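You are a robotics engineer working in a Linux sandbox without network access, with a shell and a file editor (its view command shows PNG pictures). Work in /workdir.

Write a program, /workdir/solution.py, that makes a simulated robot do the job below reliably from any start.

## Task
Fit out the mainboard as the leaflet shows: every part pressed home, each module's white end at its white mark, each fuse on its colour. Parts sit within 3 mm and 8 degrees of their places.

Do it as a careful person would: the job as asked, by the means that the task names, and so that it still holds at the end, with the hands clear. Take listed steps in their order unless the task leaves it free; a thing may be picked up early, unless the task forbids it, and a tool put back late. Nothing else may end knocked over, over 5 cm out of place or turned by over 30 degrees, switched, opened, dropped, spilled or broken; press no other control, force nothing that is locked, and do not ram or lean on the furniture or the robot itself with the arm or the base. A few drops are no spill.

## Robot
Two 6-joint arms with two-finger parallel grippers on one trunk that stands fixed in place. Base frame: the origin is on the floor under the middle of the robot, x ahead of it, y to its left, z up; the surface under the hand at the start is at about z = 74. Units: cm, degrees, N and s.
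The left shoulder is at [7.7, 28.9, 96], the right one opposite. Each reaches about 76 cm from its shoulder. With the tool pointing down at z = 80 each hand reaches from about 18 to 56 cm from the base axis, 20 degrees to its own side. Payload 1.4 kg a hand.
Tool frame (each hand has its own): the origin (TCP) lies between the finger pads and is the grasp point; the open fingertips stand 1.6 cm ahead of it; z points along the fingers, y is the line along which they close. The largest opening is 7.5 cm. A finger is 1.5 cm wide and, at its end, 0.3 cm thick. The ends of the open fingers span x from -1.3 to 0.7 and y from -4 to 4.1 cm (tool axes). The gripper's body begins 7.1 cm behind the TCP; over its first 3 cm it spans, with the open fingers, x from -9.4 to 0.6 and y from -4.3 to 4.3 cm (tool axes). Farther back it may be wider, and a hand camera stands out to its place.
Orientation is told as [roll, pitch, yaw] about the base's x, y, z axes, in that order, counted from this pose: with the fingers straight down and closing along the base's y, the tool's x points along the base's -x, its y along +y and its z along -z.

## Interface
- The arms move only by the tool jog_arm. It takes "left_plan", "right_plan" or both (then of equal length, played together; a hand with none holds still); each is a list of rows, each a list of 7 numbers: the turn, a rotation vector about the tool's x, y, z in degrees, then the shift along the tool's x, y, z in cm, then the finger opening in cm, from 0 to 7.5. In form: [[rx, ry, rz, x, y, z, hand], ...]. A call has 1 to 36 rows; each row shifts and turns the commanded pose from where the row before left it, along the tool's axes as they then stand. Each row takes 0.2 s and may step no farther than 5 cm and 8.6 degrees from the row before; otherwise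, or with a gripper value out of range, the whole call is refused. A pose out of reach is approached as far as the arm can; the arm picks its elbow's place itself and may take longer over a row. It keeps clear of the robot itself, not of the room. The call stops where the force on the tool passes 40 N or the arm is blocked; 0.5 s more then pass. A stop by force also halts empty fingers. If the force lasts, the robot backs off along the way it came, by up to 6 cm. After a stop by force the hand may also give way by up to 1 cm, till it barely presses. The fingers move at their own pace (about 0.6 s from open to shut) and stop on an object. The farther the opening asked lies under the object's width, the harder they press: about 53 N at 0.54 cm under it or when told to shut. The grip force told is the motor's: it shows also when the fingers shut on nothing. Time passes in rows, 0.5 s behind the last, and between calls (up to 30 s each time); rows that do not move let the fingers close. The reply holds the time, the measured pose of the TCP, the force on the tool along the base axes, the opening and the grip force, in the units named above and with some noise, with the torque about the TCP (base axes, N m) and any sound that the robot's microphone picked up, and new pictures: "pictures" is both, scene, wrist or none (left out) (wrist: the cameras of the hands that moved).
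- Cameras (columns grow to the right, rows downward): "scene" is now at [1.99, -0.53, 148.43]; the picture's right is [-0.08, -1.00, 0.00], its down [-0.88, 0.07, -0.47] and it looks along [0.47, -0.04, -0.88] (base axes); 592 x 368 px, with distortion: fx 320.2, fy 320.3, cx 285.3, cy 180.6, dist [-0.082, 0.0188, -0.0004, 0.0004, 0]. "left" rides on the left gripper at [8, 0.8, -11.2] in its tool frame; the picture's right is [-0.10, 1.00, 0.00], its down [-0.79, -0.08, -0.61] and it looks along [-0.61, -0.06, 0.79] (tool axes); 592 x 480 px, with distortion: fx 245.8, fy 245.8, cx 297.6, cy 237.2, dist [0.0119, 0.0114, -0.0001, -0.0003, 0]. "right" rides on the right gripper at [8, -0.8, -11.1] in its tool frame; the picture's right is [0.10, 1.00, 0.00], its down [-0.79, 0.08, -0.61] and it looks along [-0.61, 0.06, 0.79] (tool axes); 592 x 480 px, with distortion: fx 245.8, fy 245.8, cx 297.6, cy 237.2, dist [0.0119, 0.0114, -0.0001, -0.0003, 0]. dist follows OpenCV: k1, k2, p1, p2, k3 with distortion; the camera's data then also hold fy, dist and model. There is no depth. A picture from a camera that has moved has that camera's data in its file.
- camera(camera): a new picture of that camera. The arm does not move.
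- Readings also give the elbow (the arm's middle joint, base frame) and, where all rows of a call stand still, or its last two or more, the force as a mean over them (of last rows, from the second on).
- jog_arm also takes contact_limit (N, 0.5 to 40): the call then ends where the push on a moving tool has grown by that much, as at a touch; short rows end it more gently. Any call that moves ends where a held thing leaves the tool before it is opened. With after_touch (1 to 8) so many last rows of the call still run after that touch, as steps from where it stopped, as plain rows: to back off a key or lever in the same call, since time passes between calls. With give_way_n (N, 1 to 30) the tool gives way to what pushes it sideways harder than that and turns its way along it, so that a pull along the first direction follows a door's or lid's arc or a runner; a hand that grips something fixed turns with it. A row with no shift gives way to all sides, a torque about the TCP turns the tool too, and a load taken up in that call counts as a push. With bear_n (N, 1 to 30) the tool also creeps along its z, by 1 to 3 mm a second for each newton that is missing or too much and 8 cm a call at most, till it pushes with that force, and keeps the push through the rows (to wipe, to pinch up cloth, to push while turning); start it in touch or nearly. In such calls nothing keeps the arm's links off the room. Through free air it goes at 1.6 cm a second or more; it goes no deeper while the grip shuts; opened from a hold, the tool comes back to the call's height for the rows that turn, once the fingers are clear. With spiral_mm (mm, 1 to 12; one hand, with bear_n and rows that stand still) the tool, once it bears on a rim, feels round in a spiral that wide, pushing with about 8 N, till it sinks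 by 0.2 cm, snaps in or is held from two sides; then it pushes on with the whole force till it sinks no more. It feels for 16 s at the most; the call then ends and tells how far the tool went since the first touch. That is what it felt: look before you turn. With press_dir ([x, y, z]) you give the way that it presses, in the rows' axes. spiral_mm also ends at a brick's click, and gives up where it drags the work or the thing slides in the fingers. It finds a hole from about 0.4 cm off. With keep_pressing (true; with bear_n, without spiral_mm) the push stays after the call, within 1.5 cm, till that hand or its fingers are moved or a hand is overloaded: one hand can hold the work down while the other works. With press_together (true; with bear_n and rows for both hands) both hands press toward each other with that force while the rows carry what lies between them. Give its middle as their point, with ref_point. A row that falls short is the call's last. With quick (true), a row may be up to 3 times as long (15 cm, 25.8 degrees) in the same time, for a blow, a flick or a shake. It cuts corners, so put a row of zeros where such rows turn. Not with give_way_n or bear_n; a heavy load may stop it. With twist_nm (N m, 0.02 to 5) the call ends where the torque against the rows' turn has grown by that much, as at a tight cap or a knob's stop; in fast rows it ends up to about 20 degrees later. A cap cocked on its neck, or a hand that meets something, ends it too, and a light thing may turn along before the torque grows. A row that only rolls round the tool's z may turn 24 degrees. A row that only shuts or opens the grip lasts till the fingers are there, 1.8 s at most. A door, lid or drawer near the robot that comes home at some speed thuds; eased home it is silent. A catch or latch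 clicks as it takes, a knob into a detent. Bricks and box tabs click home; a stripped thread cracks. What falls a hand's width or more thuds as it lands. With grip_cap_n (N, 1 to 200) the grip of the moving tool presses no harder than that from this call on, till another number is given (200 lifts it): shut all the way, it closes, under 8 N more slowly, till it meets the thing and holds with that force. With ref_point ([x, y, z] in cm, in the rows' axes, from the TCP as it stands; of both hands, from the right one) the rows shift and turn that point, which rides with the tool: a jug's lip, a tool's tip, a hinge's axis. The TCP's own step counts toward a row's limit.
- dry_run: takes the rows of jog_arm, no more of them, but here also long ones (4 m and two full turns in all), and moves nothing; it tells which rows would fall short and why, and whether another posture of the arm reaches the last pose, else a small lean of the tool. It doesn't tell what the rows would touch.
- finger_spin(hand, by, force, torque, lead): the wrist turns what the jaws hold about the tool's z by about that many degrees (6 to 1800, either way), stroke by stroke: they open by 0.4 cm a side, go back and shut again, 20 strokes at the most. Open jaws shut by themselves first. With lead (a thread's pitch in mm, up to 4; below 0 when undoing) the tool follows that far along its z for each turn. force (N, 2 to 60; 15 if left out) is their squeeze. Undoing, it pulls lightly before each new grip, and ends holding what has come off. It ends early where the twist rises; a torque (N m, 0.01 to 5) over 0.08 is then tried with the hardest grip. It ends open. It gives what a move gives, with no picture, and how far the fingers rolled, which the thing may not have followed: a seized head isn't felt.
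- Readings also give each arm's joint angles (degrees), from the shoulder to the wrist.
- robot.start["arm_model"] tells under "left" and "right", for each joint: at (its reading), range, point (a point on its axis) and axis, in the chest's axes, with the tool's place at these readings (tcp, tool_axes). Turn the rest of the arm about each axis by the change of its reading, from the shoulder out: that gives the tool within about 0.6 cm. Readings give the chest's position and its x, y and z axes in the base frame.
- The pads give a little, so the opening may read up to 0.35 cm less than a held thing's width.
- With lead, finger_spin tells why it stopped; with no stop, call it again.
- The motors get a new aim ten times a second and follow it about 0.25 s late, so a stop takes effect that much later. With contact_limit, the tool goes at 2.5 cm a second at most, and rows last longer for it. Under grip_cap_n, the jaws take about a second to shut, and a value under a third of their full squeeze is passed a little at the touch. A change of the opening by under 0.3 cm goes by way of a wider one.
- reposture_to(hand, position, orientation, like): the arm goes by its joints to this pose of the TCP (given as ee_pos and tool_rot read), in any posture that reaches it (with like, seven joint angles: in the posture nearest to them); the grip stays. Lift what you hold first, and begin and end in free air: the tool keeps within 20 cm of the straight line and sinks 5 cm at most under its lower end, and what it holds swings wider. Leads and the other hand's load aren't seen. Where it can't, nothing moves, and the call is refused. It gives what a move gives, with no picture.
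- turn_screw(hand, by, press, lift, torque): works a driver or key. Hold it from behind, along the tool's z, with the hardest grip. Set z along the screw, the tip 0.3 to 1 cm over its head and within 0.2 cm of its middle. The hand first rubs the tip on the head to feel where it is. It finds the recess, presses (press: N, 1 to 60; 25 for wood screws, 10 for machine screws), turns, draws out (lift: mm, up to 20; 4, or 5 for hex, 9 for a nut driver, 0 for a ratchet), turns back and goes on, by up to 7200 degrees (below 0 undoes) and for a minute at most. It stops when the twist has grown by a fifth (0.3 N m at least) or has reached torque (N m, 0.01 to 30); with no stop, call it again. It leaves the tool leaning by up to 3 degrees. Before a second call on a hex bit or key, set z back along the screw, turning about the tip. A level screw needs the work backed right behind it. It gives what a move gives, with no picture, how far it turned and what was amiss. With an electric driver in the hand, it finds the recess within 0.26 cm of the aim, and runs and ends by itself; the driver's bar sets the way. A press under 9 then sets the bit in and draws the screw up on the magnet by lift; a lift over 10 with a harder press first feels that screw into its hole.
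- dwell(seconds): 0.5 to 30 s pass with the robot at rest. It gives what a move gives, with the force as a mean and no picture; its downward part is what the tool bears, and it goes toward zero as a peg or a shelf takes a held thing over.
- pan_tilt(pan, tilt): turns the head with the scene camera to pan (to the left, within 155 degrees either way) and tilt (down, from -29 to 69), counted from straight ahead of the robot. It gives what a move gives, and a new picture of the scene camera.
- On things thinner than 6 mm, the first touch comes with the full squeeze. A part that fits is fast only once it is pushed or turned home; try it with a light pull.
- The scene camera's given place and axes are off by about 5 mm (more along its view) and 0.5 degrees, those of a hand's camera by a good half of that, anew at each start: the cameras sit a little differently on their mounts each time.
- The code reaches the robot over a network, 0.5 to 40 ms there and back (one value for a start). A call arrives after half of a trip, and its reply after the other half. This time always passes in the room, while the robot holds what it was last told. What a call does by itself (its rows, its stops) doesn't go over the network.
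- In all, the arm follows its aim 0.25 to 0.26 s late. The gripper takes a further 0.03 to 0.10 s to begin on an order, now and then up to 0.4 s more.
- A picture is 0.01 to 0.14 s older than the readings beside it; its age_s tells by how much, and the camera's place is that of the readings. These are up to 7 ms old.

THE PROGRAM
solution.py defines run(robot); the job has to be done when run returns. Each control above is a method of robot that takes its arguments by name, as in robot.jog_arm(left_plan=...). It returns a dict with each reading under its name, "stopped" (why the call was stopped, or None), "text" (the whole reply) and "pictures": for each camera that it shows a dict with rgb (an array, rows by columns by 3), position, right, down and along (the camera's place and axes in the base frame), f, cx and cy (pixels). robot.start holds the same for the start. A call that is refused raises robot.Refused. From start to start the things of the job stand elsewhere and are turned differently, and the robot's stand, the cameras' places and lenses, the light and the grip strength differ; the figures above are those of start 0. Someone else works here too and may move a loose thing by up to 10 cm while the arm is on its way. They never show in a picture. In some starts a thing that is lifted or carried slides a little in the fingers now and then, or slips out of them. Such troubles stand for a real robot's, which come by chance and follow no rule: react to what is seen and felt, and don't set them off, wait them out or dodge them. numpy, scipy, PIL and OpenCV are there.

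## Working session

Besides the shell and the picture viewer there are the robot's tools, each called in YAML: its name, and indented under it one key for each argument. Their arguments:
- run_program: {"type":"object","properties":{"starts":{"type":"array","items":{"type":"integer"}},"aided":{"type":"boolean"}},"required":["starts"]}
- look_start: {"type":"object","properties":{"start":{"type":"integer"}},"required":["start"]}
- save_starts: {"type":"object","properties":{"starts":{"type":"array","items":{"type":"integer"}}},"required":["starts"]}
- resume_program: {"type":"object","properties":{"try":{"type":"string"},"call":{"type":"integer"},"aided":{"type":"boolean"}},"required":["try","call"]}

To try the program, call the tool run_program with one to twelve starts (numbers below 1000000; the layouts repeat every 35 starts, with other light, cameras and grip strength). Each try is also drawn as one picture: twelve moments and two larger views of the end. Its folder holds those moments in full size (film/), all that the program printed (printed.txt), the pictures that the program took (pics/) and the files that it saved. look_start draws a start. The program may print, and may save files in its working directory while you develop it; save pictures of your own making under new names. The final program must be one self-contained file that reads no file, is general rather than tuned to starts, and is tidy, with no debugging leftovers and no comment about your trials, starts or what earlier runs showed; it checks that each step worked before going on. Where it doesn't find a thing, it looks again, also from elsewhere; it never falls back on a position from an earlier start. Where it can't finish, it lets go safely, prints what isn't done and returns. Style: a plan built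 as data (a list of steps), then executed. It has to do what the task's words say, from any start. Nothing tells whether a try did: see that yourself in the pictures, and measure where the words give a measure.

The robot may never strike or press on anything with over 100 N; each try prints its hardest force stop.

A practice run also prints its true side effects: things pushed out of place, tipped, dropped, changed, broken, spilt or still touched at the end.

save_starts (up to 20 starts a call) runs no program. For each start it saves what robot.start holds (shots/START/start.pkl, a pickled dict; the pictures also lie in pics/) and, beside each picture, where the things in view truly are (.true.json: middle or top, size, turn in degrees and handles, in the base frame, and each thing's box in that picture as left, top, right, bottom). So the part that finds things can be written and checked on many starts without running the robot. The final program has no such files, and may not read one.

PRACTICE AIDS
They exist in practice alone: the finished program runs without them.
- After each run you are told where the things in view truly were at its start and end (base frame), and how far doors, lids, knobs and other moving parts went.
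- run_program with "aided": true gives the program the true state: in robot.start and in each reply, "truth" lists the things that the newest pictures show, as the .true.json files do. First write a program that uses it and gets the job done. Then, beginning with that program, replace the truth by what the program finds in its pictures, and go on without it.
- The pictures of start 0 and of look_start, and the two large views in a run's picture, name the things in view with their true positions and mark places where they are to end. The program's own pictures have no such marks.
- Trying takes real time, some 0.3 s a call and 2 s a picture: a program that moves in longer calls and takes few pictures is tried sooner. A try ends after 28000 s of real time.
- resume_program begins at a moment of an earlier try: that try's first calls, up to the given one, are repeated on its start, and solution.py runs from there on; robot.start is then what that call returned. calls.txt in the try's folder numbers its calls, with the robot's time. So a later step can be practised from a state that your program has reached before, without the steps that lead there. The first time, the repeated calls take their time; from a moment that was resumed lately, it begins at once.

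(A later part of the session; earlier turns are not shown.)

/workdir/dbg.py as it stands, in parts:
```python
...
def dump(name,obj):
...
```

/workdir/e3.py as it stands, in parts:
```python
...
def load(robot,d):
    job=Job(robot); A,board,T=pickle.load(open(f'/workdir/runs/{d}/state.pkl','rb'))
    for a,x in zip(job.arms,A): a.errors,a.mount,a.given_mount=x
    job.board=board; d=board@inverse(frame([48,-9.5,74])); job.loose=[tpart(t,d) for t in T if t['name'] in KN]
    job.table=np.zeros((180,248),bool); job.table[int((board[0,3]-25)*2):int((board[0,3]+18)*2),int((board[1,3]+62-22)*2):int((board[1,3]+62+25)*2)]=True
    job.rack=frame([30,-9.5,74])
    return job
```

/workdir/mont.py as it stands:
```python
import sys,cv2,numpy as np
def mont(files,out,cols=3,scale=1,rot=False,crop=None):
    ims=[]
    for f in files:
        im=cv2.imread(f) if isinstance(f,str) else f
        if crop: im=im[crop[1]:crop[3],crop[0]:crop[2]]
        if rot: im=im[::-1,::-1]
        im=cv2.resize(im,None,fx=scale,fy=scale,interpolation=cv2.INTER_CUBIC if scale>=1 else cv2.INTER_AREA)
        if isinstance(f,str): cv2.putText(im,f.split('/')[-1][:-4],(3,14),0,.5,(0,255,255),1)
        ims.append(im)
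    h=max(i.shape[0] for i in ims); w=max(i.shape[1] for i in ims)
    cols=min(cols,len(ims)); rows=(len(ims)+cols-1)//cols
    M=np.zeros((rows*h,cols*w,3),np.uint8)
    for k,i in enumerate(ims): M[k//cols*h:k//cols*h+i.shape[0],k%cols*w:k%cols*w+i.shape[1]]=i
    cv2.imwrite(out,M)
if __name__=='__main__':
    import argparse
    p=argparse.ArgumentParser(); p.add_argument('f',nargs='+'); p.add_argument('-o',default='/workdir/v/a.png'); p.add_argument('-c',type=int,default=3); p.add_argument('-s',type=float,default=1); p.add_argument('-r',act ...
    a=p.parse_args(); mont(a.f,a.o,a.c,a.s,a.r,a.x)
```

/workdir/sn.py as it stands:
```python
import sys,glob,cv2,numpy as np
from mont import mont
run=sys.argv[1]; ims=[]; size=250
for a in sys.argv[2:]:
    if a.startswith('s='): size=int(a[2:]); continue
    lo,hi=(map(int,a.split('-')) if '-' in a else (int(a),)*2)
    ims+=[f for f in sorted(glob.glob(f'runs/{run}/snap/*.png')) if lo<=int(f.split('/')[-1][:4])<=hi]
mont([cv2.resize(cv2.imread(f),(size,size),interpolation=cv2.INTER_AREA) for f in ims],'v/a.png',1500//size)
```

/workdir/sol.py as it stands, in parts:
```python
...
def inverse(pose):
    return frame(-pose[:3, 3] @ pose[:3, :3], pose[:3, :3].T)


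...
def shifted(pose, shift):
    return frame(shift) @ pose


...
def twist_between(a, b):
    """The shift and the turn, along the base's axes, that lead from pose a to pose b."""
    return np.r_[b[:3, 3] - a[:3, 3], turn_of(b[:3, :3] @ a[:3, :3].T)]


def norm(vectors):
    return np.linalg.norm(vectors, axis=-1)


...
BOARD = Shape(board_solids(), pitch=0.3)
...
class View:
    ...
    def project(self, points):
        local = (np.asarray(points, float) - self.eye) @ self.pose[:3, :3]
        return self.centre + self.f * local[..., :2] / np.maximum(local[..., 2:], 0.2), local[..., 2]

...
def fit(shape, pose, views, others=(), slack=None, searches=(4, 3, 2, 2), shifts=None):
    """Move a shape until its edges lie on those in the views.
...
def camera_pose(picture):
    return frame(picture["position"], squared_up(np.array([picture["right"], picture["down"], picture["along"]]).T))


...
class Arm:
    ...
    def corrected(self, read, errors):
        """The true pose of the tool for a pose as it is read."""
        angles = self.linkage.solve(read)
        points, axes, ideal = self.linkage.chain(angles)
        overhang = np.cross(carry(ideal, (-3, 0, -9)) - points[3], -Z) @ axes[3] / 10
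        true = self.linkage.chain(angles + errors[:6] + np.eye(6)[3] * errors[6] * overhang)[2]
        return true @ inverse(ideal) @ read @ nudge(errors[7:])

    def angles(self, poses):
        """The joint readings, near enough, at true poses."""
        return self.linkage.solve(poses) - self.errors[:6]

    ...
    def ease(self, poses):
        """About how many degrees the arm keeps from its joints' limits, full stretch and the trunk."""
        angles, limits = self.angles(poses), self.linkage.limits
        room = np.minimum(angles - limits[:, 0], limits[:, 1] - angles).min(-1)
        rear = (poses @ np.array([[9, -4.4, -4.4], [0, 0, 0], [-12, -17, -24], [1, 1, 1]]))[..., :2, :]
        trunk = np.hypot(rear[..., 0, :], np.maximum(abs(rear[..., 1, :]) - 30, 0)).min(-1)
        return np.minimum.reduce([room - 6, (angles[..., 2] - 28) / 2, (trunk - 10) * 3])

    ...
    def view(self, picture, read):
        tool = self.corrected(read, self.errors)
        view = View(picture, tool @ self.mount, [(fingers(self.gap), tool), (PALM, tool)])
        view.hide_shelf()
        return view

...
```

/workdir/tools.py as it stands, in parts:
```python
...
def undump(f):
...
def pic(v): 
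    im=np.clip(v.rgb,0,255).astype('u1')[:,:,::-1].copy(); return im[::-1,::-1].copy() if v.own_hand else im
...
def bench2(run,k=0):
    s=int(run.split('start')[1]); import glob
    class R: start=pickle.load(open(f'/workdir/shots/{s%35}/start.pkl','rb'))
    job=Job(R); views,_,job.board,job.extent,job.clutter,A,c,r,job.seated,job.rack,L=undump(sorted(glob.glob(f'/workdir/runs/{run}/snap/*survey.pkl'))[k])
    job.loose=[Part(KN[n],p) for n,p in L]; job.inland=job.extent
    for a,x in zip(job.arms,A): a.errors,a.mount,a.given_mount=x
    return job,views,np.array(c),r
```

```bash
cd /workdir; grep -E "^\[(5[7-9]|6[0-2]|8[2-9]|9[0-6])\]" runs/026_start3/out.txt | cut -c1-200; grep -E "^\[(17[7-9]|18[01])\]" runs/026_start2/out.txt | cut -c1-200; python3 sn.py 026_start3 57-96; cp v/a.png v/b.png;  python3 sn.py 026_start2 178-181; python3 -c "
import cv2,numpy as np
a=cv2.imread('v/a.png');b=cv2.imread('v/b.png'); W=max(a.shape[1],b.shape[1])
cv2.imwrite('v/a.png',np.vstack([np.pad(x,((0,0),(0,W-x.shape[1]),(0,0))) for x in (b,a)]))"
```

```text
[57] racks [0.85 0.86 0.77 0.23 0.84 0.36 0.85 0.12 0.26 0.9  0.83 0.05] [[37.2, -0.1], [37.0, -0.4], [37.2, -0.1]]
[57] seed [ 39.78 -11.85] 12 3 ('terminal plug', array([ 39.65, -11.78,  74.88]), np.float64(0.73))
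[57] seed [50.43 29.8 ] 12 1 ('terminal plug', array([50.57, 30.49, 74.99]), np.float64(0.4))
[57] seed [32.33  0.3 ] 60 3 ('red fuse', array([32.24,  0.25, 74.03]), np.float64(0.93))
[57] seed [32.91  9.96] 60 3 ('yellow fuse', array([32.83,  9.78, 74.08]), np.float64(0.79))
[57] seed [ 37.11 -15.81] 12 3 ('terminal plug', array([ 36.95, -15.82,  74.88]), np.float64(0.75))
[57] seed [35.87 -9.91] 12 3 ('terminal plug', array([35.79, -9.96, 74.9 ]), np.float64(0.8))
[57] seed [ 31.85 -15.37] 144 3 ('blue fuse', array([ 31.48, -15.05,  73.89]), np.float64(0.96))
[57] seed [37.36 12.1 ] 144 3 ('relay', array([37.38, 11.98, 74.71]), np.float64(0.93))
[57] seed [57.59 29.63] 60 2 ('yellow fuse', array([58.13, 29.68, 74.68]), np.float64(0.22))
[57] seed [55.96 23.39] 144 3 ('processor module', array([56.06, 23.23, 74.31]), np.float64(0.87))
[57] seed [42.96 10.77] 144 3 ('driver module', array([42.72, 10.74, 75.13]), np.float64(0.73))
[57] seed [43.62 19.5 ] 144 3 ('driver module', array([43.42, 19.91, 74.86]), np.float64(0.72))
[57] seed [41.76 16.37] 144 3 ('driver module', array([41.71, 16.13, 74.95]), np.float64(0.69))
[57] seed [ 48.54 -31.43] 60 3 ('yellow fuse', array([ 48.21, -30.18,  73.92]), np.float64(0.45))
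[57] seed [ 63.45 -13.9 ] 12 3 ('terminal plug', array([ 63.42, -14.05,  74.84]), np.float64(0.8))
[57] seed [ 47.74 -30.38] 60 3 ('yellow fuse', array([ 46.49, -30.37,  74.09]), np.float64(0.47))
[57] seed [ 69.14 -17.13] 12 3 ('terminal plug', array([ 69.06, -17.14,  74.77]), np.float64(0.84))
[57] seed [ 55.94 -31.94] 144 3 ('processor module', array([ 55.66, -33.45,  74.6 ]), np.float64(0.44))
[57] seed [ 55.65 -32.09] 144 3 ('processor module', array([ 55.81, -31.56,  74.76]), np.float64(0.44))
[57] seed [50.42 30.04] 12 1 ('terminal plug', array([50.77, 30.28, 74.97]), np.float64(0.4))
[57] seed [57.75 18.65] 144 3 ('driver module', array([57.91, 18.66, 74.84]), np.float64(0.8))
[57] seed [57.53 29.81] 60 2 ('yellow fuse', array([58.07, 29.53, 74.76]), np.float64(0.21))
[57] seed [34.69 20.09] 144 3 ('driver module', array([34.74, 20.32, 74.79]), np.float64(0.75))
[57] seed [63.76 -5.73] 144 3 ('relay', array([64.19, -5.84, 74.51]), np.float64(0.94))
[57] seed [64.72  5.62] 144 3 ('screen module', array([66.32,  5.32, 74.61]), np.float64(0.8))
[57] seed [ 41.22 -33.77] 60 1 ('yellow fuse', array([ 40.07, -34.06,  74.84]), np.float64(0.3))
[57] plan screen module cost 9.56 take 4.98
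[57] ===== screen module left axis 0 tilt -42.07 [66.32  5.32 74.61] 0.80 Style(play=0.5, skew=12, cost=3.0) stop [36.25 27.75]
[59]   still moving [ 0.19 -0.09  0.28 -0.13 -0.54 -0.06]
[60]   still moving [ 0.12 -0.04  0.15 -0.1  -0.34  0.  ]
[61]   still moving [ 0.1  -0.02  0.14 -0.07 -0.23  0.02]
[62]   still moving [ 0.06 -0.01  0.09 -0.04 -0.18 -0.02]
[62] hover None None []
[62] !!!!! screen module the screen module is no longer where it was
[62] scan 7 cover [0.75 0.88 1.   1.  ]
[82] racks [] []
[82]   board 0.81 442 [-0.03  0.11 -0.16  0.64 -0.31 -0.02]
[82]   board 0.84 629 [-0.06 -0.03 -0.05  0.12 -0.32 -0.14]
[82]   board 0.82 611 [ 0.01  0.2  -0.12  0.17 -0.34  0.04]
[82]   board 0.82 718 [ 0.09  0.21 -0.06 -0.01 -0.43  0.06]
[82]   board 0.80 381 [-0.    0.29 -0.19  0.03 -0.26 -0.05]
[82]   board 0.82 983 [-0.02 -0.06 -0.04 -0.18 -0.37 -0.08]
[82]   board 0.79 489 [-0.02 -0.08 -0.1   0.12 -0.35 -0.09]
[82] seed [60.26  8.43] 504 3 ('red fuse', array([58.51,  8.83, 75.52]), np.float64(0.41))
[82] seed [61.07  1.85] 504 3 ('red fuse', array([58.41,  1.41, 75.17]), np.float64(0.46))
[82] seed [60.49  4.96] 504 3 ('red fuse', array([58.62,  5.68, 75.64]), np.float64(0.29))
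[82] seed [60.73 -3.65] 504 3 ('red fuse', array([58.45, -3.48, 75.68]), np.float64(0.47))
[82] seed [65.63  5.63] 420 3 ('screen module', array([66.4 ,  5.4 , 74.59]), np.float64(0.79))
[82] seed [61.23  2.16] 504 3 ('red fuse', array([60.31,  1.46, 75.65]), np.float64(0.52))
[82] seed [61.21  6.62] 504 3 ('red fuse', array([59.63,  6.11, 76.02]), np.float64(0.39))
[82] seed [61.1  -2.28] 504 3 ('red fuse', array([58.81, -3.22, 75.34]), np.float64(0.44))
[82] seed [61.01  9.6 ] 504 3 ('red fuse', array([60.22,  9.03, 75.27]), np.float64(0.47))
[82] seed [58.57  9.62] 504 3 ('red fuse', array([57.77,  9.7 , 75.4 ]), np.float64(0.59))
[82] plan screen module cost 11.25 take 6.66
[82] ===== screen module left axis 1 tilt -43.33 [66.4   5.4  74.59] 0.79 Style(play=0.5, skew=-25, cost=4.083333333333334) stop [35.75 32.75]
[84] hover 0.84 [ 0.13 -0.31  0.09 -0.08  0.57  0.08] [(0.84, [0.0, -1.0, 31.0]), (0.51, [1.0, 1.0, -150.0])]
[86]   still moving [-0.05 -0.04  0.09 -0.04  0.01 -0.08]
[87]   still moving [-0.08  0.01 -0.13  0.09  0.17 -0.02]
[88]   still moving [-0.09  0.04 -0.17  0.1   0.23 -0.01]
[89]   still moving [-0.14  0.05 -0.24  0.17  0.35  0.01]
[89] look [0.63 0.64] [ 0.3  -0.18 -0.02 -0.13  0.25  0.02] tips over foot 1.02 F -3.00 off [-0.71  0.53  0.57  0.7   0.64  0.04]
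[91] look [0.4  0.67] [-0.61  0.31 -0.11  0.24 -0.01  0.22] tips over foot 2.14 F -0.30 off [ 0.45 -0.04  1.68  0.07 -0.06 -0.23]
[93]   still moving [-0.11  0.03 -0.12  0.15  0.22 -0.04]
[94]   still moving [-0.17  0.04 -0.16  0.13  0.37 -0.01]
[95]   still moving [-0.07  0.05 -0.06  0.1   0.2  -0.01]
[96] look [0.15 0.11] [ 0.04  0.05  0.17 -0.33  0.24  0.1 ] tips over foot 1.34 F -0.10 off [-0.27 -0.05  0.88  0.   -0.3   0.25]
[96] !!!!! screen module the screen module is not between the fingers
[177]   board 0.82 745 [-0.07 -0.06  0.04 -0.35  0.19 -0.18]
[177]   board 0.82 590 [ 0.05  0.28 -0.06 -0.03  0.44  0.26]
[177] seated? screen module [0.72 0.72 0.71] [-0.02  0.    0.1  -1.33 -0.43 -0.25] ('screen module', [43.8, 9.8, 76.3], -90.0, 0)
[177] plan processor module cost 2.15 take 0.13
[177] ===== processor module left axis 0 tilt -4.40 [54.56 26.78 74.57] 0.86 Style(play=0.8, skew=0, cost=0) stop None
[179] hover 0.95 [-0.05  0.09 -0.08  0.5   0.48  0.04] [(0.95, [2.0, 1.0, 116.0]), (0.51, [-1.0, 2.0, -64.0])]
[181] look [0.09 0.07] [ 0.02 -0.03  0.    0.01  0.01 -0.03] tips over foot 2.08 F 0.60 off [-0.14  0.12  1.56 -0.07  0.39  0.28]
[181] !!!!! processor module the processor module is not between the fingers
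```

View /workdir/v/a.png

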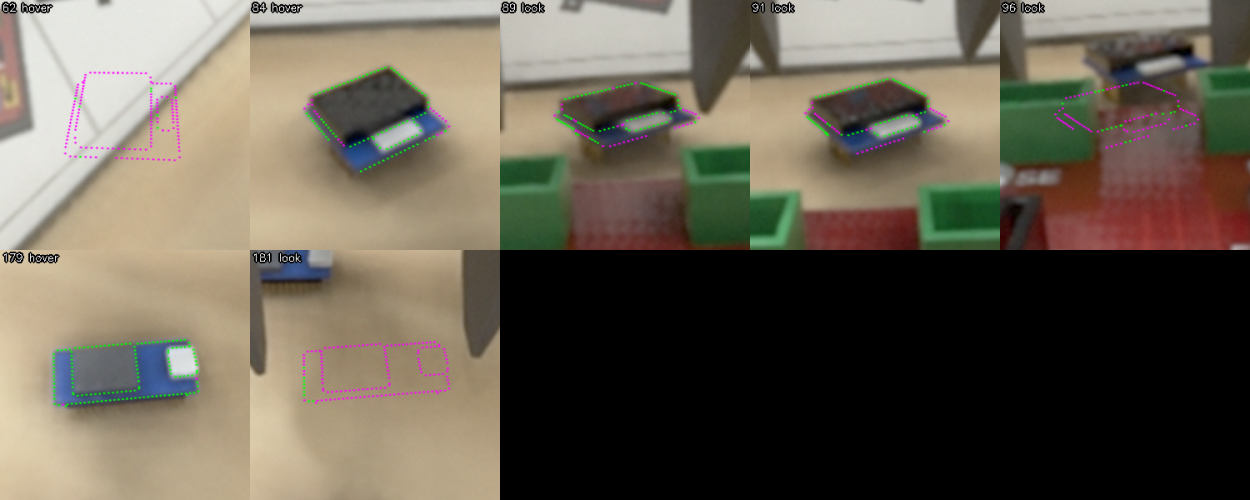

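```bash
cd /workdir; sed -n '57,64p;83,97p' runs/026_start3/log.txt | cut -c1-230; ls runs/026_start3/pics | sed -n '1,5p'; grep -c "still moving" runs/026_*/out.txt; sed -n '58,63p' runs/026_start3/calls.txt | cut -c1-200
```

```text
57 camera {'camera': 'left'} t None 0.7s
58 l 11 [  3.42 -34.79 -31.42 -20.1   -4.5   16.57] g6.18 {} -> [64.96, 8.09, 81.04] [-4.0, -38.4, -42.6] F [9.0, -2.4, -1.9] g 6.2 0.1 None t 180.0 14.7s []
59 camera {'camera': 'left'} t None 1.0s
60 camera {'camera': 'left'} t None 0.8s
61 camera {'camera': 'left'} t None 0.8s
62 camera {'camera': 'left'} t None 0.7s
63 l 23 [ -24.36    6.13 -121.01    5.39    0.87   -6.83] g7.50 {} -> [54.88, 10.35, 84.38] [-11.3, 2.3, 78.4] F [-0.3, -0.2, -0.5] g 7.47 0.1 None t 187.3 4.4s []
64 camera {'camera': 'left'} t None 0.8s
83 l 11 [-14.97  -7.35 -41.74  -1.79  -2.74   5.49] g6.78 {} -> [65.27, 6.99, 81.21] [-1.6, -40.3, 8.7] F [3.2, -1.2, 1.2] g 6.82 0.1 None t 223.6 9.4s []
84 camera {'camera': 'left'} t None 1.2s
85 l 6 [-0.69  1.05 -0.22  2.75 -0.17  3.36] g4.98 {} -> [65.29, 7.02, 76.42] [-0.6, -39.1, 8.8] F [6.8, -4.7, -3.0] g 5.0 0.1 None t 226.1 1.5s []
86 camera {'camera': 'left'} t None 1.0s
87 camera {'camera': 'left'} t None 0.8s
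88 camera {'camera': 'left'} t None 0.7s
89 camera {'camera': 'left'} t None 0.8s
90 l 3 [ 0.61 -0.56 -0.47 -1.09 -0.65 -0.24] g4.98 {} -> [65.59, 6.78, 76.99] [-0.8, -39.3, 8.8] F [1.7, -0.5, -0.3] g 5.0 0.0 None t 227.4 0.6s []
91 camera {'camera': 'left'} t None 0.7s
92 l 2 [-0.12  0.07 -0.21  0.51  0.13 -0.14] g4.98 {} -> [65.18, 6.72, 76.68] [-1.7, -39.8, 10.0] F [-0.9, 1.1, -0.1] g 5.0 0.1 None t 228.7 0.7s []
93 camera {'camera': 'left'} t None 0.7s
94 camera {'camera': 'left'} t None 0.6s
95 camera {'camera': 'left'} t None 0.6s
96 camera {'camera': 'left'} t None 0.7s
97 l 5 [-0.11  0.08 -0.39 -2.09 -0.01 -2.92] g4.98 {} -> [64.21, 6.93, 78.36] [0.2, -37.2, 9.1] F [9.9, -4.9, -1.8] g 5.0 0.1 None t 230.7 1.0s []
000_left.json
000_left.png
000_right.json
000_right.png
000_scene.json
runs/026_start0/out.txt:60
runs/026_start2/out.txt:88
runs/026_start22/out.txt:32
runs/026_start3/out.txt:94
58 180.0 s jog_arm
59 180.1 s camera
60 180.1 s camera
61 180.2 s camera
62 180.2 s camera
63 187.3 s jog_arm
```

```bash
cd /workdir; ls runs/026_start3/pics | grep -E "^0?0?(59|60|61|62|84)_"; python3 - <<'EOF'
from tools import *
import glob
for n in (62,84):
    k,v,tool,gap,pose,oth=undump(f'runs/026_start3/snap/{n:04d}_hover.pkl')
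    print(n,tool[:3,3],pose[:3,3],v.eye, v.project(pose[:3,3]))
    cv2.imwrite(f'v/h{n}.png',pic(v))
cv2.imwrite('v/a.png',np.hstack([cv2.imread(f'v/h{n}.png') for n in (62,84)]))
EOF
grep -E "calibrated" runs/026_start3/out.txt | cut -c1-200; cat runs/026_start3/pics/062_left.json | cut -c1-500
```

```text
059_right.json
059_right.png
062_right.json
062_right.png
084_left.json
084_left.png
62 [66.23  6.35 82.13] [66.33  5.33 73.91] [58.04 16.58 85.21] (array([273.84, 105.54]), array(15.78))
84 [65.77  5.28 81.91] [66.55  5.09 73.99] [52.57  5.02 84.53] (array([283.61, 104.25]), array(15.38))
[35] calibrated [54.19 -0.56 73.85] [ 0.    0.   -1.09] [ 1.68  0.53 -1.05 -3.17  1.57 -2.16  0.53] [-0.6   0.29 -0.48 -0.69  2.68  1.62  0.41]cat: runs/026_start3/pics/062_left.json: No such file or directory
```

View /workdir/v/a.png

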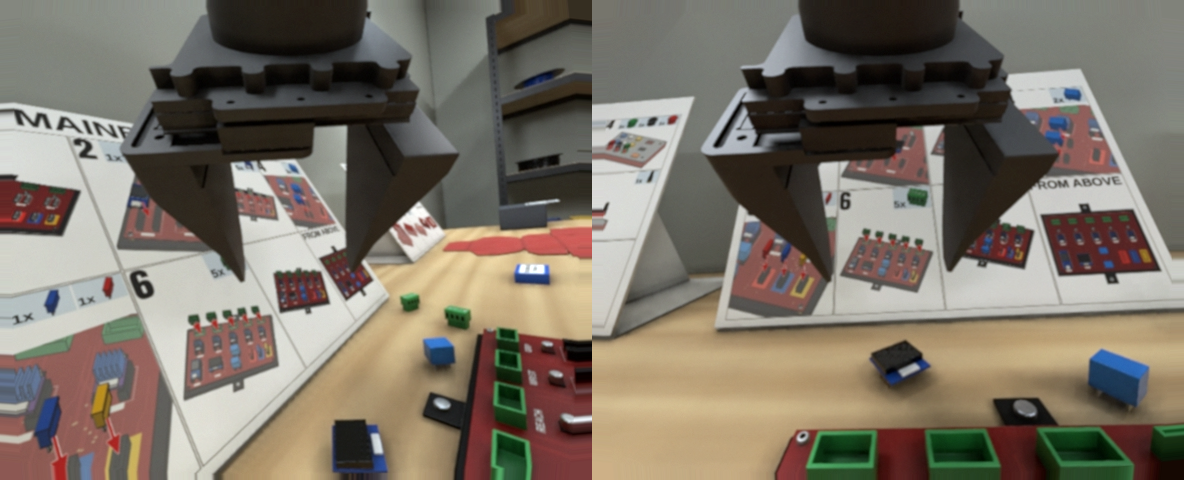

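```bash
cd /workdir; python3 - <<'EOF'
from tools import *
import glob
fs=[f for f in sorted(glob.glob('runs/026_start3/pics/*_left.json'))[:60] if np.linalg.norm(np.array(json.load(open(f)).get('position',[0,0,0]))-[57,17.5,84.5])<3]
for f in fs: 
    j=json.load(open(f)); print(f[-13:],{k:j[k] for k in j if k in('position','along','age_s')})
mont([cv2.resize(cv2.imread(f[:-4]+'png')[::-1,::-1],None,fx=.6,fy=.6) for f in fs],'v/a.png',4)
EOF
sed -n '56,58p' runs/026_start3/log.txt | cut -c1-230; grep -E "^\[(5[78])\]" runs/026_start3/out.txt | grep -v seed| cut -c1-200
```

```text
078_left.json {'position': [56.44, 18.13, 84.85], 'along': [0.6348, -0.7383, -0.2283], 'age_s': 0.05}
079_left.json {'position': [56.54, 18.1, 84.93], 'along': [0.6361, -0.7385, -0.2233], 'age_s': 0.024}
080_left.json {'position': [56.62, 18.08, 85.02], 'along': [0.6372, -0.7387, -0.2198], 'age_s': 0.04}
081_left.json {'position': [56.67, 18.07, 85.08], 'along': [0.6377, -0.7389, -0.2173], 'age_s': 0.057}
148_left.json {'position': [54.63, 16.51, 85.19], 'along': [0.7272, -0.6501, -0.2205], 'age_s': 0.036}
56 l 30 [-11.9  -12.9  151.9   -4.78  19.04  -7.8 ] g7.50 {} -> [54.03, 30.47, 90.92] [10.4, -0.8, -71.4] F [-0.4, -0.3, -0.8] g 7.51 0.1 None t 148.2 3.2s []
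57 camera {'camera': 'left'} t None 0.7s
58 l 11 [  3.42 -34.79 -31.42 -20.1   -4.5   16.57] g6.18 {} -> [64.96, 8.09, 81.04] [-4.0, -38.4, -42.6] F [9.0, -2.4, -1.9] g 6.2 0.1 None t 180.0 14.7s []
[57] racks [0.85 0.86 0.77 0.23 0.84 0.36 0.85 0.12 0.26 0.9  0.83 0.05] [[37.2, -0.1], [37.0, -0.4], [37.2, -0.1]]
[57] plan screen module cost 9.56 take 4.98
[57] ===== screen module left axis 0 tilt -42.07 [66.32  5.32 74.61] 0.80 Style(play=0.5, skew=12, cost=3.0) stop [36.25 27.75]
```

View /workdir/v/a.png

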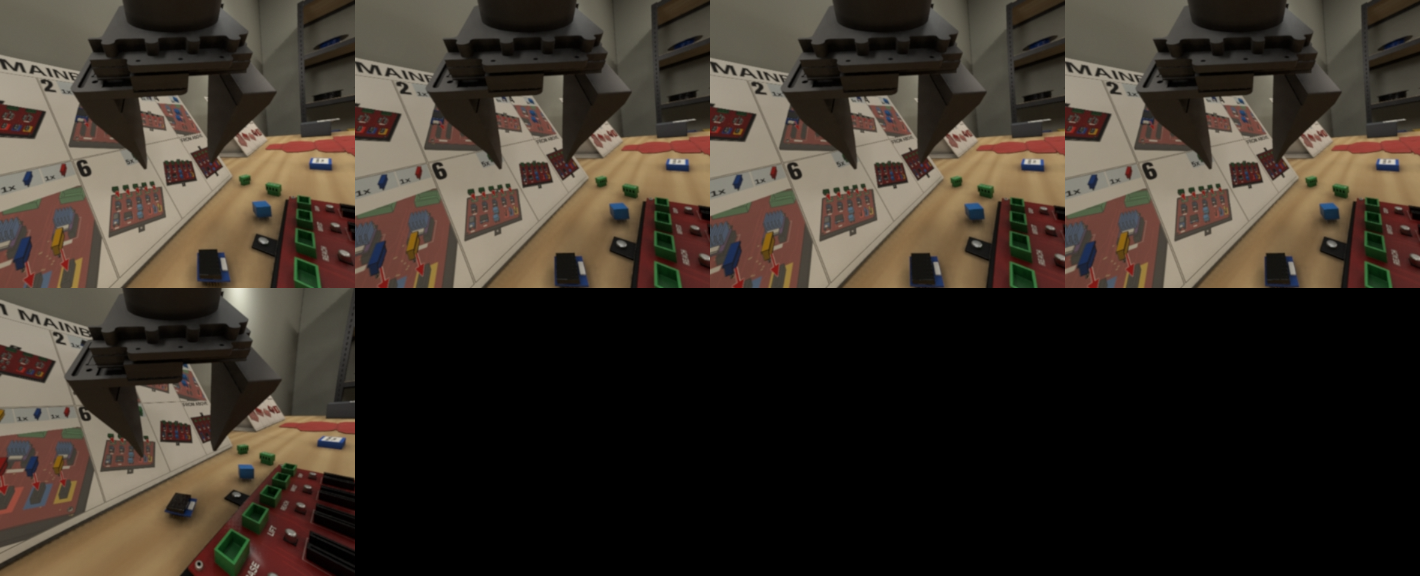

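```bash
cd /workdir; python3 - <<'EOF'
from tools import *
job,views,c,r=bench2('026_start3')
arm=job.arms[0]
for n in (62,84,96):
    import glob
    f=glob.glob(f'runs/026_start3/snap/{n:04d}_*.pkl')[0]
    k,v,tool,gap,pose,oth=undump(f)
    best=None
    for dx,dy,dz in itertools.product((-6,-3,0,3),(-3,0,3),(-3,-1.5,0)):
        g=fit(BOARD,shifted(job.board,np.array([dx,dy,dz])),[v],[],[3,3,3,4,4,4],(20,15,10,8,6,4,3,2,2))
        if best is None or g.share*g.count>best.share*best.count: best=g
    true=job.board@inverse(best.pose)@tool
    print(n,round(best.share,2),best.count,'tool',tool[:3,3],'true-believed',twist_between(tool,true),'angles',arm.angles(tool),'ease',arm.ease(tool))
print(arm.linkage.limits)
EOF
```

```text
62 0.77 192 tool [66.23  6.35 82.13] true-believed [ 1.82 -0.33  4.03 -2.12 -6.14  0.13] angles [ 16.66  76.67  24.53  43.85  70.45 -21.39] ease -1.7341953914219417
84 0.81 118 tool [65.77  5.28 81.91] true-believed [-0.01  0.18 -0.15 -0.08  0.66 -0.1 ] angles [ 24.53  73.87  31.42  38.9  109.31  26.23] ease 1.7123191194298926
96 0.22 63 tool [65.33  5.14 76.91] true-believed [-2.63  0.22 -0.91  1.77  3.82  2.88] angles [ 24.89  78.29  33.13  34.62 109.97  27.77] ease 2.5674056540629415
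[[-148.  173.]
 [ -88.  118.]
 [   2.  175.]
 [ -88.   88.]
 [   2.  178.]
 [-118.  118.]]
```

```bash
cd /workdir; cat > solution.py <<'EOF'
def run(robot):
    print(robot.start["left_joint angles"], robot.start["left_ee_pos"])
    for k in range(8):
        p = robot.camera(camera="left")["pictures"]["left"]
        r = robot.dwell(seconds=0.5)
        print(p["position"], r["time"], r["left_ee_pos"], r["left_tool_rot"], r["left_joint angles"], r["left_ft_force"])
EOF
grep -h "still moving" runs/026_*/out.txt | python3 -c "
import sys,re,numpy as np
v=np.array([[float(x) for x in re.findall(r'-?\d+\.\d*',l.split('moving')[1])] for l in sys.stdin]); n=np.linalg.norm(v[:,:3],axis=1); a=np.linalg.norm(v[:,3:],axis=1)
print(len(v),np.percentile(n,[10,50,75,90,99]).round(2),np.percentile(a,[10,50,75,90,99]).round(2))"; grep -h "still moving" runs/026_start0/out.txt | head -12
```

```text
274 [0.1  0.12 0.14 0.16 0.26] [0.06 0.11 0.14 0.17 0.36]
[13]   still moving [ 0.06  0.15  0.02 -0.08  0.03  0.05]
[25]   still moving [-0.02 -0.1  -0.03 -0.05  0.12  0.02]
[28]   still moving [-0.07 -0.08  0.01  0.1   0.01  0.  ]
[31]   still moving [-0.11 -0.02 -0.04  0.07 -0.    0.07]
[46]   still moving [-0.1   0.04  0.01  0.12 -0.01  0.04]
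[57]   still moving [-0.1  -0.04 -0.01  0.03  0.04  0.01]
[60]   still moving [-0.08 -0.07 -0.02  0.05 -0.03 -0.05]
[68]   still moving [-0.09 -0.07  0.02  0.1   0.05  0.06]
[71]   still moving [-0.09 -0.07  0.02  0.1   0.02  0.04]
[74]   still moving [-0.06 -0.09 -0.    0.06  0.   -0.01]
[80]   still moving [-0.09 -0.07 -0.01  0.12  0.   -0.01]
[83]   still moving [-0.1  -0.05 -0.02  0.06  0.04  0.  ]
```

resume_program:
  try: "026_start3"
  call: 58

```text
start 3: the program ran to its end; ended at 189 s after 16 calls; force stops 0; side effects: none; picture: runs/027_start3/film.png
truly, at the start (base frame, cm): processor module middle [54.4, 24.1, 74.7], turned -64.0 degrees; screen module middle [65.2, 6.6, 74.7], turned -58.0 degrees; driver module middle [40.3, 16.9, 75.1], turned -70.0 degrees; driver module middle [33.2, 20.7, 75.1], turned 128.0 degrees; driver module middle [56.4, 19.6, 75.1], turned 104.0 degrees; driver module middle [41.5, 11.6, 75.1], turned 179.0 degrees; driver module middle [41.8, 20.5, 75.1], turned -100.0 degrees; blue relay middle [36.0, 12.6, 75.1], turned 178.0 degrees; blue relay middle [63.0, -4.6, 75.1], turned -147.0 degrees; red fuse middle [31.1, 0.9, 74.2], turned -82.0 degrees; blue fuse middle [30.7, -14.3, 74.2], turned -98.0 degrees; yellow fuse middle [31.4, 10.4, 74.2], turned 61.0 degrees; terminal plug middle [68.2, -15.6, 75.0], turned -122.0 degrees; terminal plug middle [34.9, -9.2, 75.0], turned -10.0 degrees; terminal plug middle [36.2, -14.9, 75.0], turned 6.0 degrees; terminal plug middle [62.6, -12.6, 75.0], turned -17.0 degrees
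truly, at the end (base frame, cm): processor module middle [54.4, 24.1, 74.7], turned -64.0 degrees; screen module middle [65.2, 6.6, 74.7], turned -58.0 degrees; driver module middle [40.3, 16.9, 75.1], turned -70.0 degrees; driver module middle [33.2, 20.7, 75.1], turned 128.0 degrees; driver module middle [56.4, 19.6, 75.1], turned 104.0 degrees; driver module middle [41.5, 11.6, 75.1], turned 179.0 degrees; driver module middle [41.8, 20.5, 75.1], turned -100.0 degrees; blue relay middle [36.0, 12.6, 75.1], turned 178.0 degrees; blue relay middle [63.0, -4.6, 75.1], turned -147.0 degrees; red fuse middle [31.1, 0.9, 74.2], turned -82.0 degrees; blue fuse middle [30.7, -14.3, 74.2], turned -98.0 degrees; yellow fuse middle [31.4, 10.4, 74.2], turned 61.0 degrees; terminal plug middle [68.2, -15.6, 75.0], turned -122.0 degrees; terminal plug middle [34.9, -9.2, 75.0], turned -10.0 degrees; terminal plug middle [36.2, -14.9, 75.0], turned 6.0 degrees; terminal plug middle [62.6, -12.6, 75.0], turned -17.0 degrees
[16.7, 77.6, 0.0, 23.3, 45.1, 70.5, -21.3] [64.96, 8.11, 81.05]
[56.41 18.13 84.82] 181.1 [65.46, 7.99, 81.68] [-3.2, -39.6, -43.1] [16.7, 77.6, 0.0, 22.4, 44.6, 70.5, -21.3] [5.3, -1.4, -0.3]
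[56.65 18.05 85.07] 182.2 [65.29, 8.03, 81.38] [-3.5, -39.2, -42.9] [16.7, 77.6, 0.0, 22.9, 44.6, 70.5, -21.3] [5.0, -1.5, 0.0]
[56.52 18.11 84.89] 183.3 [65.28, 8.03, 81.38] [-3.5, -39.2, -42.9] [16.7, 77.6, 0.0, 22.9, 44.6, 70.5, -21.3] [5.2, -1.4, -0.1]
[56.52 18.11 84.88] 184.3 [65.28, 8.03, 81.37] [-3.5, -39.2, -42.9] [16.7, 77.6, 0.0, 22.9, 44.6, 70.5, -21.3] [6.1, -1.0, -0.3]
[56.51 18.1  84.88] 185.4 [65.27, 8.03, 81.36] [-3.5, -39.2, -42.9] [16.7, 77.6, 0.0, 22.9, 44.6, 70.5, -21.3] [4.9, -1.1, 0.0]
[56.51 18.1  84.88] 186.5 [65.27, 8.03, 81.36] [-3.5, -39.2, -42.9] [16.7, 77.6, 0.0, 23.0, 44.6, 70.5, -21.3] [4.1, -1.4, -0.6]
[56.51 18.1  84.87] 187.6 [65.26, 8.03, 81.35] [-3.5, -39.2, -42.9] [16.7, 77.6, 0.0, 23.0, 44.6, 70.5, -21.3] [4.9, -1.2, -0.2]
[56.5  18.1  84.87] 188.7 [65.26, 8.03, 81.35] [-3.5, -39.2, -42.9] [16.7, 77.6, 0.0, 23.0, 44.6, 70.5, -21.3] [4.3, -1.6, 0.2]
```

```bash
cd /workdir; python3 - <<'EOF'
from tools import *
import glob
fs=sorted(glob.glob('runs/027_start3/pics/*_left.png')); print(len(fs))
mont([cv2.resize(cv2.imread(f)[::-1,::-1],None,fx=.5,fy=.5) for f in fs[-9:][:5]],'v/a.png',5)
EOF
```

```text
8
```

View /workdir/v/a.png

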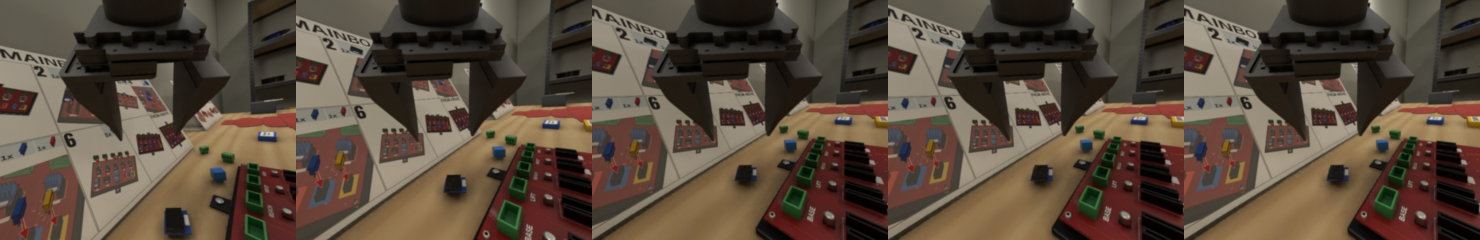

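```bash
cd /workdir; cat > solution.py <<'EOF'
import time, pickle
def run(robot):
    out=[]
    for k in range(22):
        r = robot.camera(camera="left"); out.append(r["pictures"]["left"])
        time.sleep(0.08)
    r=robot.dwell(seconds=0.5); print(r["time"])
    pickle.dump(out,open("series.pkl","wb"))
EOF
cat > ser.py <<'EOF'
from tools import *
import sys
job,views,c,r=bench2('026_start3'); arm=job.arms[0]; arm.gap=6.2
S=pickle.load(open(f'runs/{sys.argv[1]}/series.pkl','rb')); guess=job.board
for p in S[::-1]:
    read=camera_pose(p)@inverse(arm.given_mount); v=arm.view(p,read); tool=arm.corrected(read,arm.errors)
    g=max((fit(BOARD,shifted(guess,np.array(d)),[v],[],[3,3,3,4,4,4],(20,15,10,8,6,4,3,2,2)) for d in [(0,0,0),(0,0,-1.5),(0,0,1.5),(-1.5,0,-1),(1.5,0,1)]),key=lambda g:g.share*g.count); guess=g.pose
    print(round(g.share,2),p['age_s'],'believed',tool[:3,3],'true-believed',twist_between(tool,job.board@inverse(g.pose)@tool))
EOF
```

```text
(no output)
```

resume_program:
  try: "026_start3"
  call: 58

```text
start 3: the program ran to its end; ended at 184 s after 23 calls; force stops 0; side effects: none; picture: runs/028_start3/film.png
truly, at the start (base frame, cm): processor module middle [54.4, 24.1, 74.7], turned -64.0 degrees; screen module middle [65.2, 6.6, 74.7], turned -58.0 degrees; driver module middle [40.3, 16.9, 75.1], turned -70.0 degrees; driver module middle [33.2, 20.7, 75.1], turned 128.0 degrees; driver module middle [56.4, 19.6, 75.1], turned 104.0 degrees; driver module middle [41.5, 11.6, 75.1], turned 179.0 degrees; driver module middle [41.8, 20.5, 75.1], turned -100.0 degrees; blue relay middle [36.0, 12.6, 75.1], turned 178.0 degrees; blue relay middle [63.0, -4.6, 75.1], turned -147.0 degrees; red fuse middle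 [31.1, 0.9, 74.2], turned -82.0 degrees; blue fuse middle [30.7, -14.3, 74.2], turned -98.0 degrees; yellow fuse middle [31.4, 10.4, 74.2], turned 61.0 degrees; terminal plug middle [68.2, -15.6, 75.0], turned -122.0 degrees; terminal plug middle [34.9, -9.2, 75.0], turned -10.0 degrees; terminal plug middle [36.2, -14.9, 75.0], turned 6.0 degrees; terminal plug middle [62.6, -12.6, 75.0], turned -17.0 degrees
truly, at the end (base frame, cm): processor module middle [54.4, 24.1, 74.7], turned -64.0 degrees; screen module middle [65.2, 6.6, 74.7], turned -58.0 degrees; driver module middle [40.3, 16.9, 75.1], turned -70.0 degrees; driver module middle [33.2, 20.7, 75.1], turned 128.0 degrees; driver module middle [56.4, 19.6, 75.1], turned 104.0 degrees; driver module middle [41.5, 11.6, 75.1], turned 179.0 degrees; driver module middle [41.8, 20.5, 75.1], turned -100.0 degrees; blue relay middle [36.0, 12.6, 75.1], turned 178.0 degrees; blue relay middle [63.0, -4.6, 75.1], turned -147.0 degrees; red fuse middle [31.1, 0.9, 74.2], turned -82.0 degrees; blue fuse middle [30.7, -14.3, 74.2], turned -98.0 degrees; yellow fuse middle [31.4, 10.4, 74.2], turned 61.0 degrees; terminal plug middle [68.2, -15.6, 75.0], turned -122.0 degrees; terminal plug middle [34.9, -9.2, 75.0], turned -10.0 degrees; terminal plug middle [36.2, -14.9, 75.0], turned 6.0 degrees; terminal plug middle [62.6, -12.6, 75.0], turned -17.0 degrees
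183.8
```

```bash
cd /workdir; python3 ser.py 028_start3 | tac
```

```text
0.77 0.04 believed [65.93  6.43 81.68] true-believed [ 1.94 -0.42  4.2  -2.32 -6.42  0.12]
0.78 0.037 believed [66.22  6.35 82.13] true-believed [ 1.83 -0.33  4.03 -2.14 -6.22  0.12]
0.69 0.033 believed [66.25  6.36 82.16] true-believed [ 1.65 -0.33  3.66 -1.93 -5.65  0.12]
0.75 0.029 believed [66.22  6.36 82.12] true-believed [ 1.38 -0.21  3.15 -1.66 -4.89  0.12]
0.76 0.025 believed [66.22  6.36 82.11] true-believed [ 1.09 -0.13  2.66 -1.34 -4.19  0.13]
0.75 0.054 believed [66.22  6.36 82.11] true-believed [ 0.89 -0.08  2.25 -1.19 -3.62  0.12]
0.8 0.05 believed [66.22  6.36 82.12] true-believed [ 0.61  0.03  1.75 -0.94 -2.85  0.13]
0.81 0.046 believed [66.21  6.36 82.09] true-believed [ 0.31  0.17  1.3  -0.61 -2.08  0.16]
0.8 0.033 believed [66.22  6.36 82.11] true-believed [-0.    0.27  0.79 -0.38 -1.35  0.14]
0.75 0.039 believed [66.21  6.36 82.09] true-believed [-0.3   0.37  0.3  -0.18 -0.66  0.11]
0.72 0.025 believed [66.14  6.39 81.94] true-believed [-0.55  0.46 -0.03  0.04 -0.11  0.12]
0.71 0.054 believed [66.08  6.41 81.84] true-believed [-0.58  0.48 -0.1   0.09  0.05  0.1 ]
0.7 0.04 believed [66.07  6.41 81.84] true-believed [-0.57  0.48 -0.11  0.07  0.05  0.1 ]
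0.71 0.036 believed [66.07  6.41 81.84] true-believed [-0.58  0.46 -0.11  0.08  0.03  0.1 ]
0.7 0.056 believed [66.07  6.41 81.84] true-believed [-0.58  0.46 -0.11  0.07  0.03  0.09]
0.72 0.042 believed [66.07  6.41 81.84] true-believed [-0.58  0.47 -0.11  0.08  0.04  0.09]
0.71 0.025 believed [66.07  6.41 81.84] true-believed [-0.58  0.47 -0.11  0.07  0.03  0.09]
0.71 0.044 believed [66.07  6.41 81.84] true-believed [-0.58  0.46 -0.11  0.08  0.02  0.09]
0.7 0.04 believed [66.07  6.41 81.83] true-believed [-0.58  0.47 -0.1   0.08  0.01  0.1 ]
0.71 0.036 believed [66.07  6.41 81.83] true-believed [-0.58  0.46 -0.11  0.07  0.02  0.08]
0.71 0.056 believed [66.07  6.41 81.83] true-believed [-0.58  0.47 -0.11  0.07  0.03  0.09]
0.71 0.042 believed [66.07  6.41 81.83] true-believed [-0.58  0.47 -0.11  0.07  0.04  0.1 ]
```

resume_program:
  try: "026_start3"
  call: 92

```text
start 3: the program ran to its end; ended at 233 s after 23 calls; force stops 0; side effects: none; picture: runs/029_start3/film.png
truly, at the start (base frame, cm): processor module middle [54.4, 24.1, 74.7], turned -64.0 degrees; screen module middle [65.2, 6.6, 74.7], turned -58.0 degrees; driver module middle [40.3, 16.9, 75.1], turned -70.0 degrees; driver module middle [33.2, 20.7, 75.1], turned 128.0 degrees; driver module middle [56.4, 19.6, 75.1], turned 104.0 degrees; driver module middle [41.5, 11.6, 75.1], turned 179.0 degrees; driver module middle [41.8, 20.5, 75.1], turned -100.0 degrees; blue relay middle [36.0, 12.6, 75.1], turned 178.0 degrees; blue relay middle [63.0, -4.6, 75.1], turned -147.0 degrees; red fuse middle [31.1, 0.9, 74.2], turned -82.0 degrees; blue fuse middle [30.7, -14.3, 74.2], turned -98.0 degrees; yellow fuse middle [31.4, 10.4, 74.2], turned 61.0 degrees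; terminal plug middle [68.2, -15.6, 75.0], turned -122.0 degrees; terminal plug middle [34.9, -9.2, 75.0], turned -10.0 degrees; terminal plug middle [36.2, -14.9, 75.0], turned 6.0 degrees; terminal plug middle [62.6, -12.6, 75.0], turned -17.0 degrees
truly, at the end (base frame, cm): screen module middle [65.2, 6.7, 74.7], turned -64.0 degrees; driver module middle [40.3, 16.9, 75.1], turned -70.0 degrees; driver module middle [33.2, 20.7, 75.1], turned 128.0 degrees; driver module middle [56.4, 19.6, 75.1], turned 104.0 degrees; driver module middle [41.5, 11.6, 75.1], turned 179.0 degrees; driver module middle [41.8, 20.5, 75.1], turned -100.0 degrees; blue relay middle [36.0, 12.6, 75.1], turned 178.0 degrees; blue relay middle [63.0, -4.6, 75.1], turned -147.0 degrees; red fuse middle [31.1, 0.9, 74.2], turned -82.0 degrees; blue fuse middle [30.7, -14.3, 74.2], turned -98.0 degrees; yellow fuse middle [31.4, 10.4, 74.2], turned 61.0 degrees; terminal plug middle [68.2, -15.6, 75.0], turned -122.0 degrees; terminal plug middle [34.9, -9.2, 75.0], turned -10.0 degrees; terminal plug middle [36.2, -14.9, 75.0], turned 6.0 degrees; terminal plug middle [62.6, -12.6, 75.0], turned -17.0 degrees; terminal plug middle [38.8, -10.8, 75.0], turned 61.0 degrees
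232.6
```

```bash
cd /workdir; python3 - <<'EOF'
from tools import *
S=pickle.load(open('runs/029_start3/series.pkl','rb'))
g=[cv2.cvtColor(p['rgb'],cv2.COLOR_RGB2GRAY).astype('f4')[130:260,:200] for p in S]
for p,a in zip(S,g): print(p['position'],p['along'],np.round(cv2.phaseCorrelate(g[-1].copy(),a.copy(),cv2.createHanningWindow((200,130),cv2.CV_32F))[0],1))
mont([cv2.resize(p['rgb'][::-1,::-1,::-1],None,fx=.5,fy=.5) for p in S[:20:2]],'v/a.png',5)
EOF
```

```text
[51.75  5.54 79.98] [ 0.97  0.09 -0.22] [ 1.9 52. ]
[51.52  5.63 79.85] [ 0.97  0.09 -0.23] [15.8 19.7]
[51.57  5.59 79.96] [ 0.97  0.09 -0.23] [ 1.1 31.3]
[51.58  5.58 79.98] [ 0.97  0.09 -0.23] [ 1.3 15.8]
[51.67  5.55 80.07] [ 0.97  0.09 -0.22] [0.6 7. ]
[51.74  5.53 80.13] [ 0.97  0.09 -0.22] [-0.3  1.2]
[51.74  5.52 80.13] [ 0.97  0.09 -0.22] [-0.1  1. ]
[51.74  5.52 80.13] [ 0.97  0.09 -0.22] [-0.2  1.1]
[51.74  5.52 80.13] [ 0.97  0.09 -0.22] [-0.2  1.1]
[51.74  5.52 80.13] [ 0.97  0.09 -0.22] [-0.2  1.1]
[51.74  5.52 80.13] [ 0.97  0.09 -0.22] [-0.1  1. ]
[51.74  5.52 80.13] [ 0.97  0.09 -0.22] [-0.2  0.9]
[51.74  5.52 80.13] [ 0.97  0.09 -0.22] [-0.2  0.9]
[51.74  5.52 80.13] [ 0.97  0.09 -0.22] [-0.1  0.8]
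[51.74  5.52 80.13] [ 0.97  0.09 -0.22] [-0.1  0.8]
[51.74  5.52 80.13] [ 0.97  0.09 -0.22] [-0.1  0.8]
[51.74  5.52 80.13] [ 0.97  0.09 -0.22] [-0.1  0.8]
[51.74  5.52 80.13] [ 0.97  0.09 -0.22] [-0.1  0.7]
[51.75  5.52 80.14] [ 0.97  0.09 -0.22] [-0.   0.6]
[51.75  5.52 80.14] [ 0.97  0.09 -0.22] [0.  0.6]
[51.75  5.52 80.14] [ 0.97  0.09 -0.22] [-0.   0.6]
[51.75  5.52 80.14] [ 0.97  0.09 -0.22] [0.  0.5]
```

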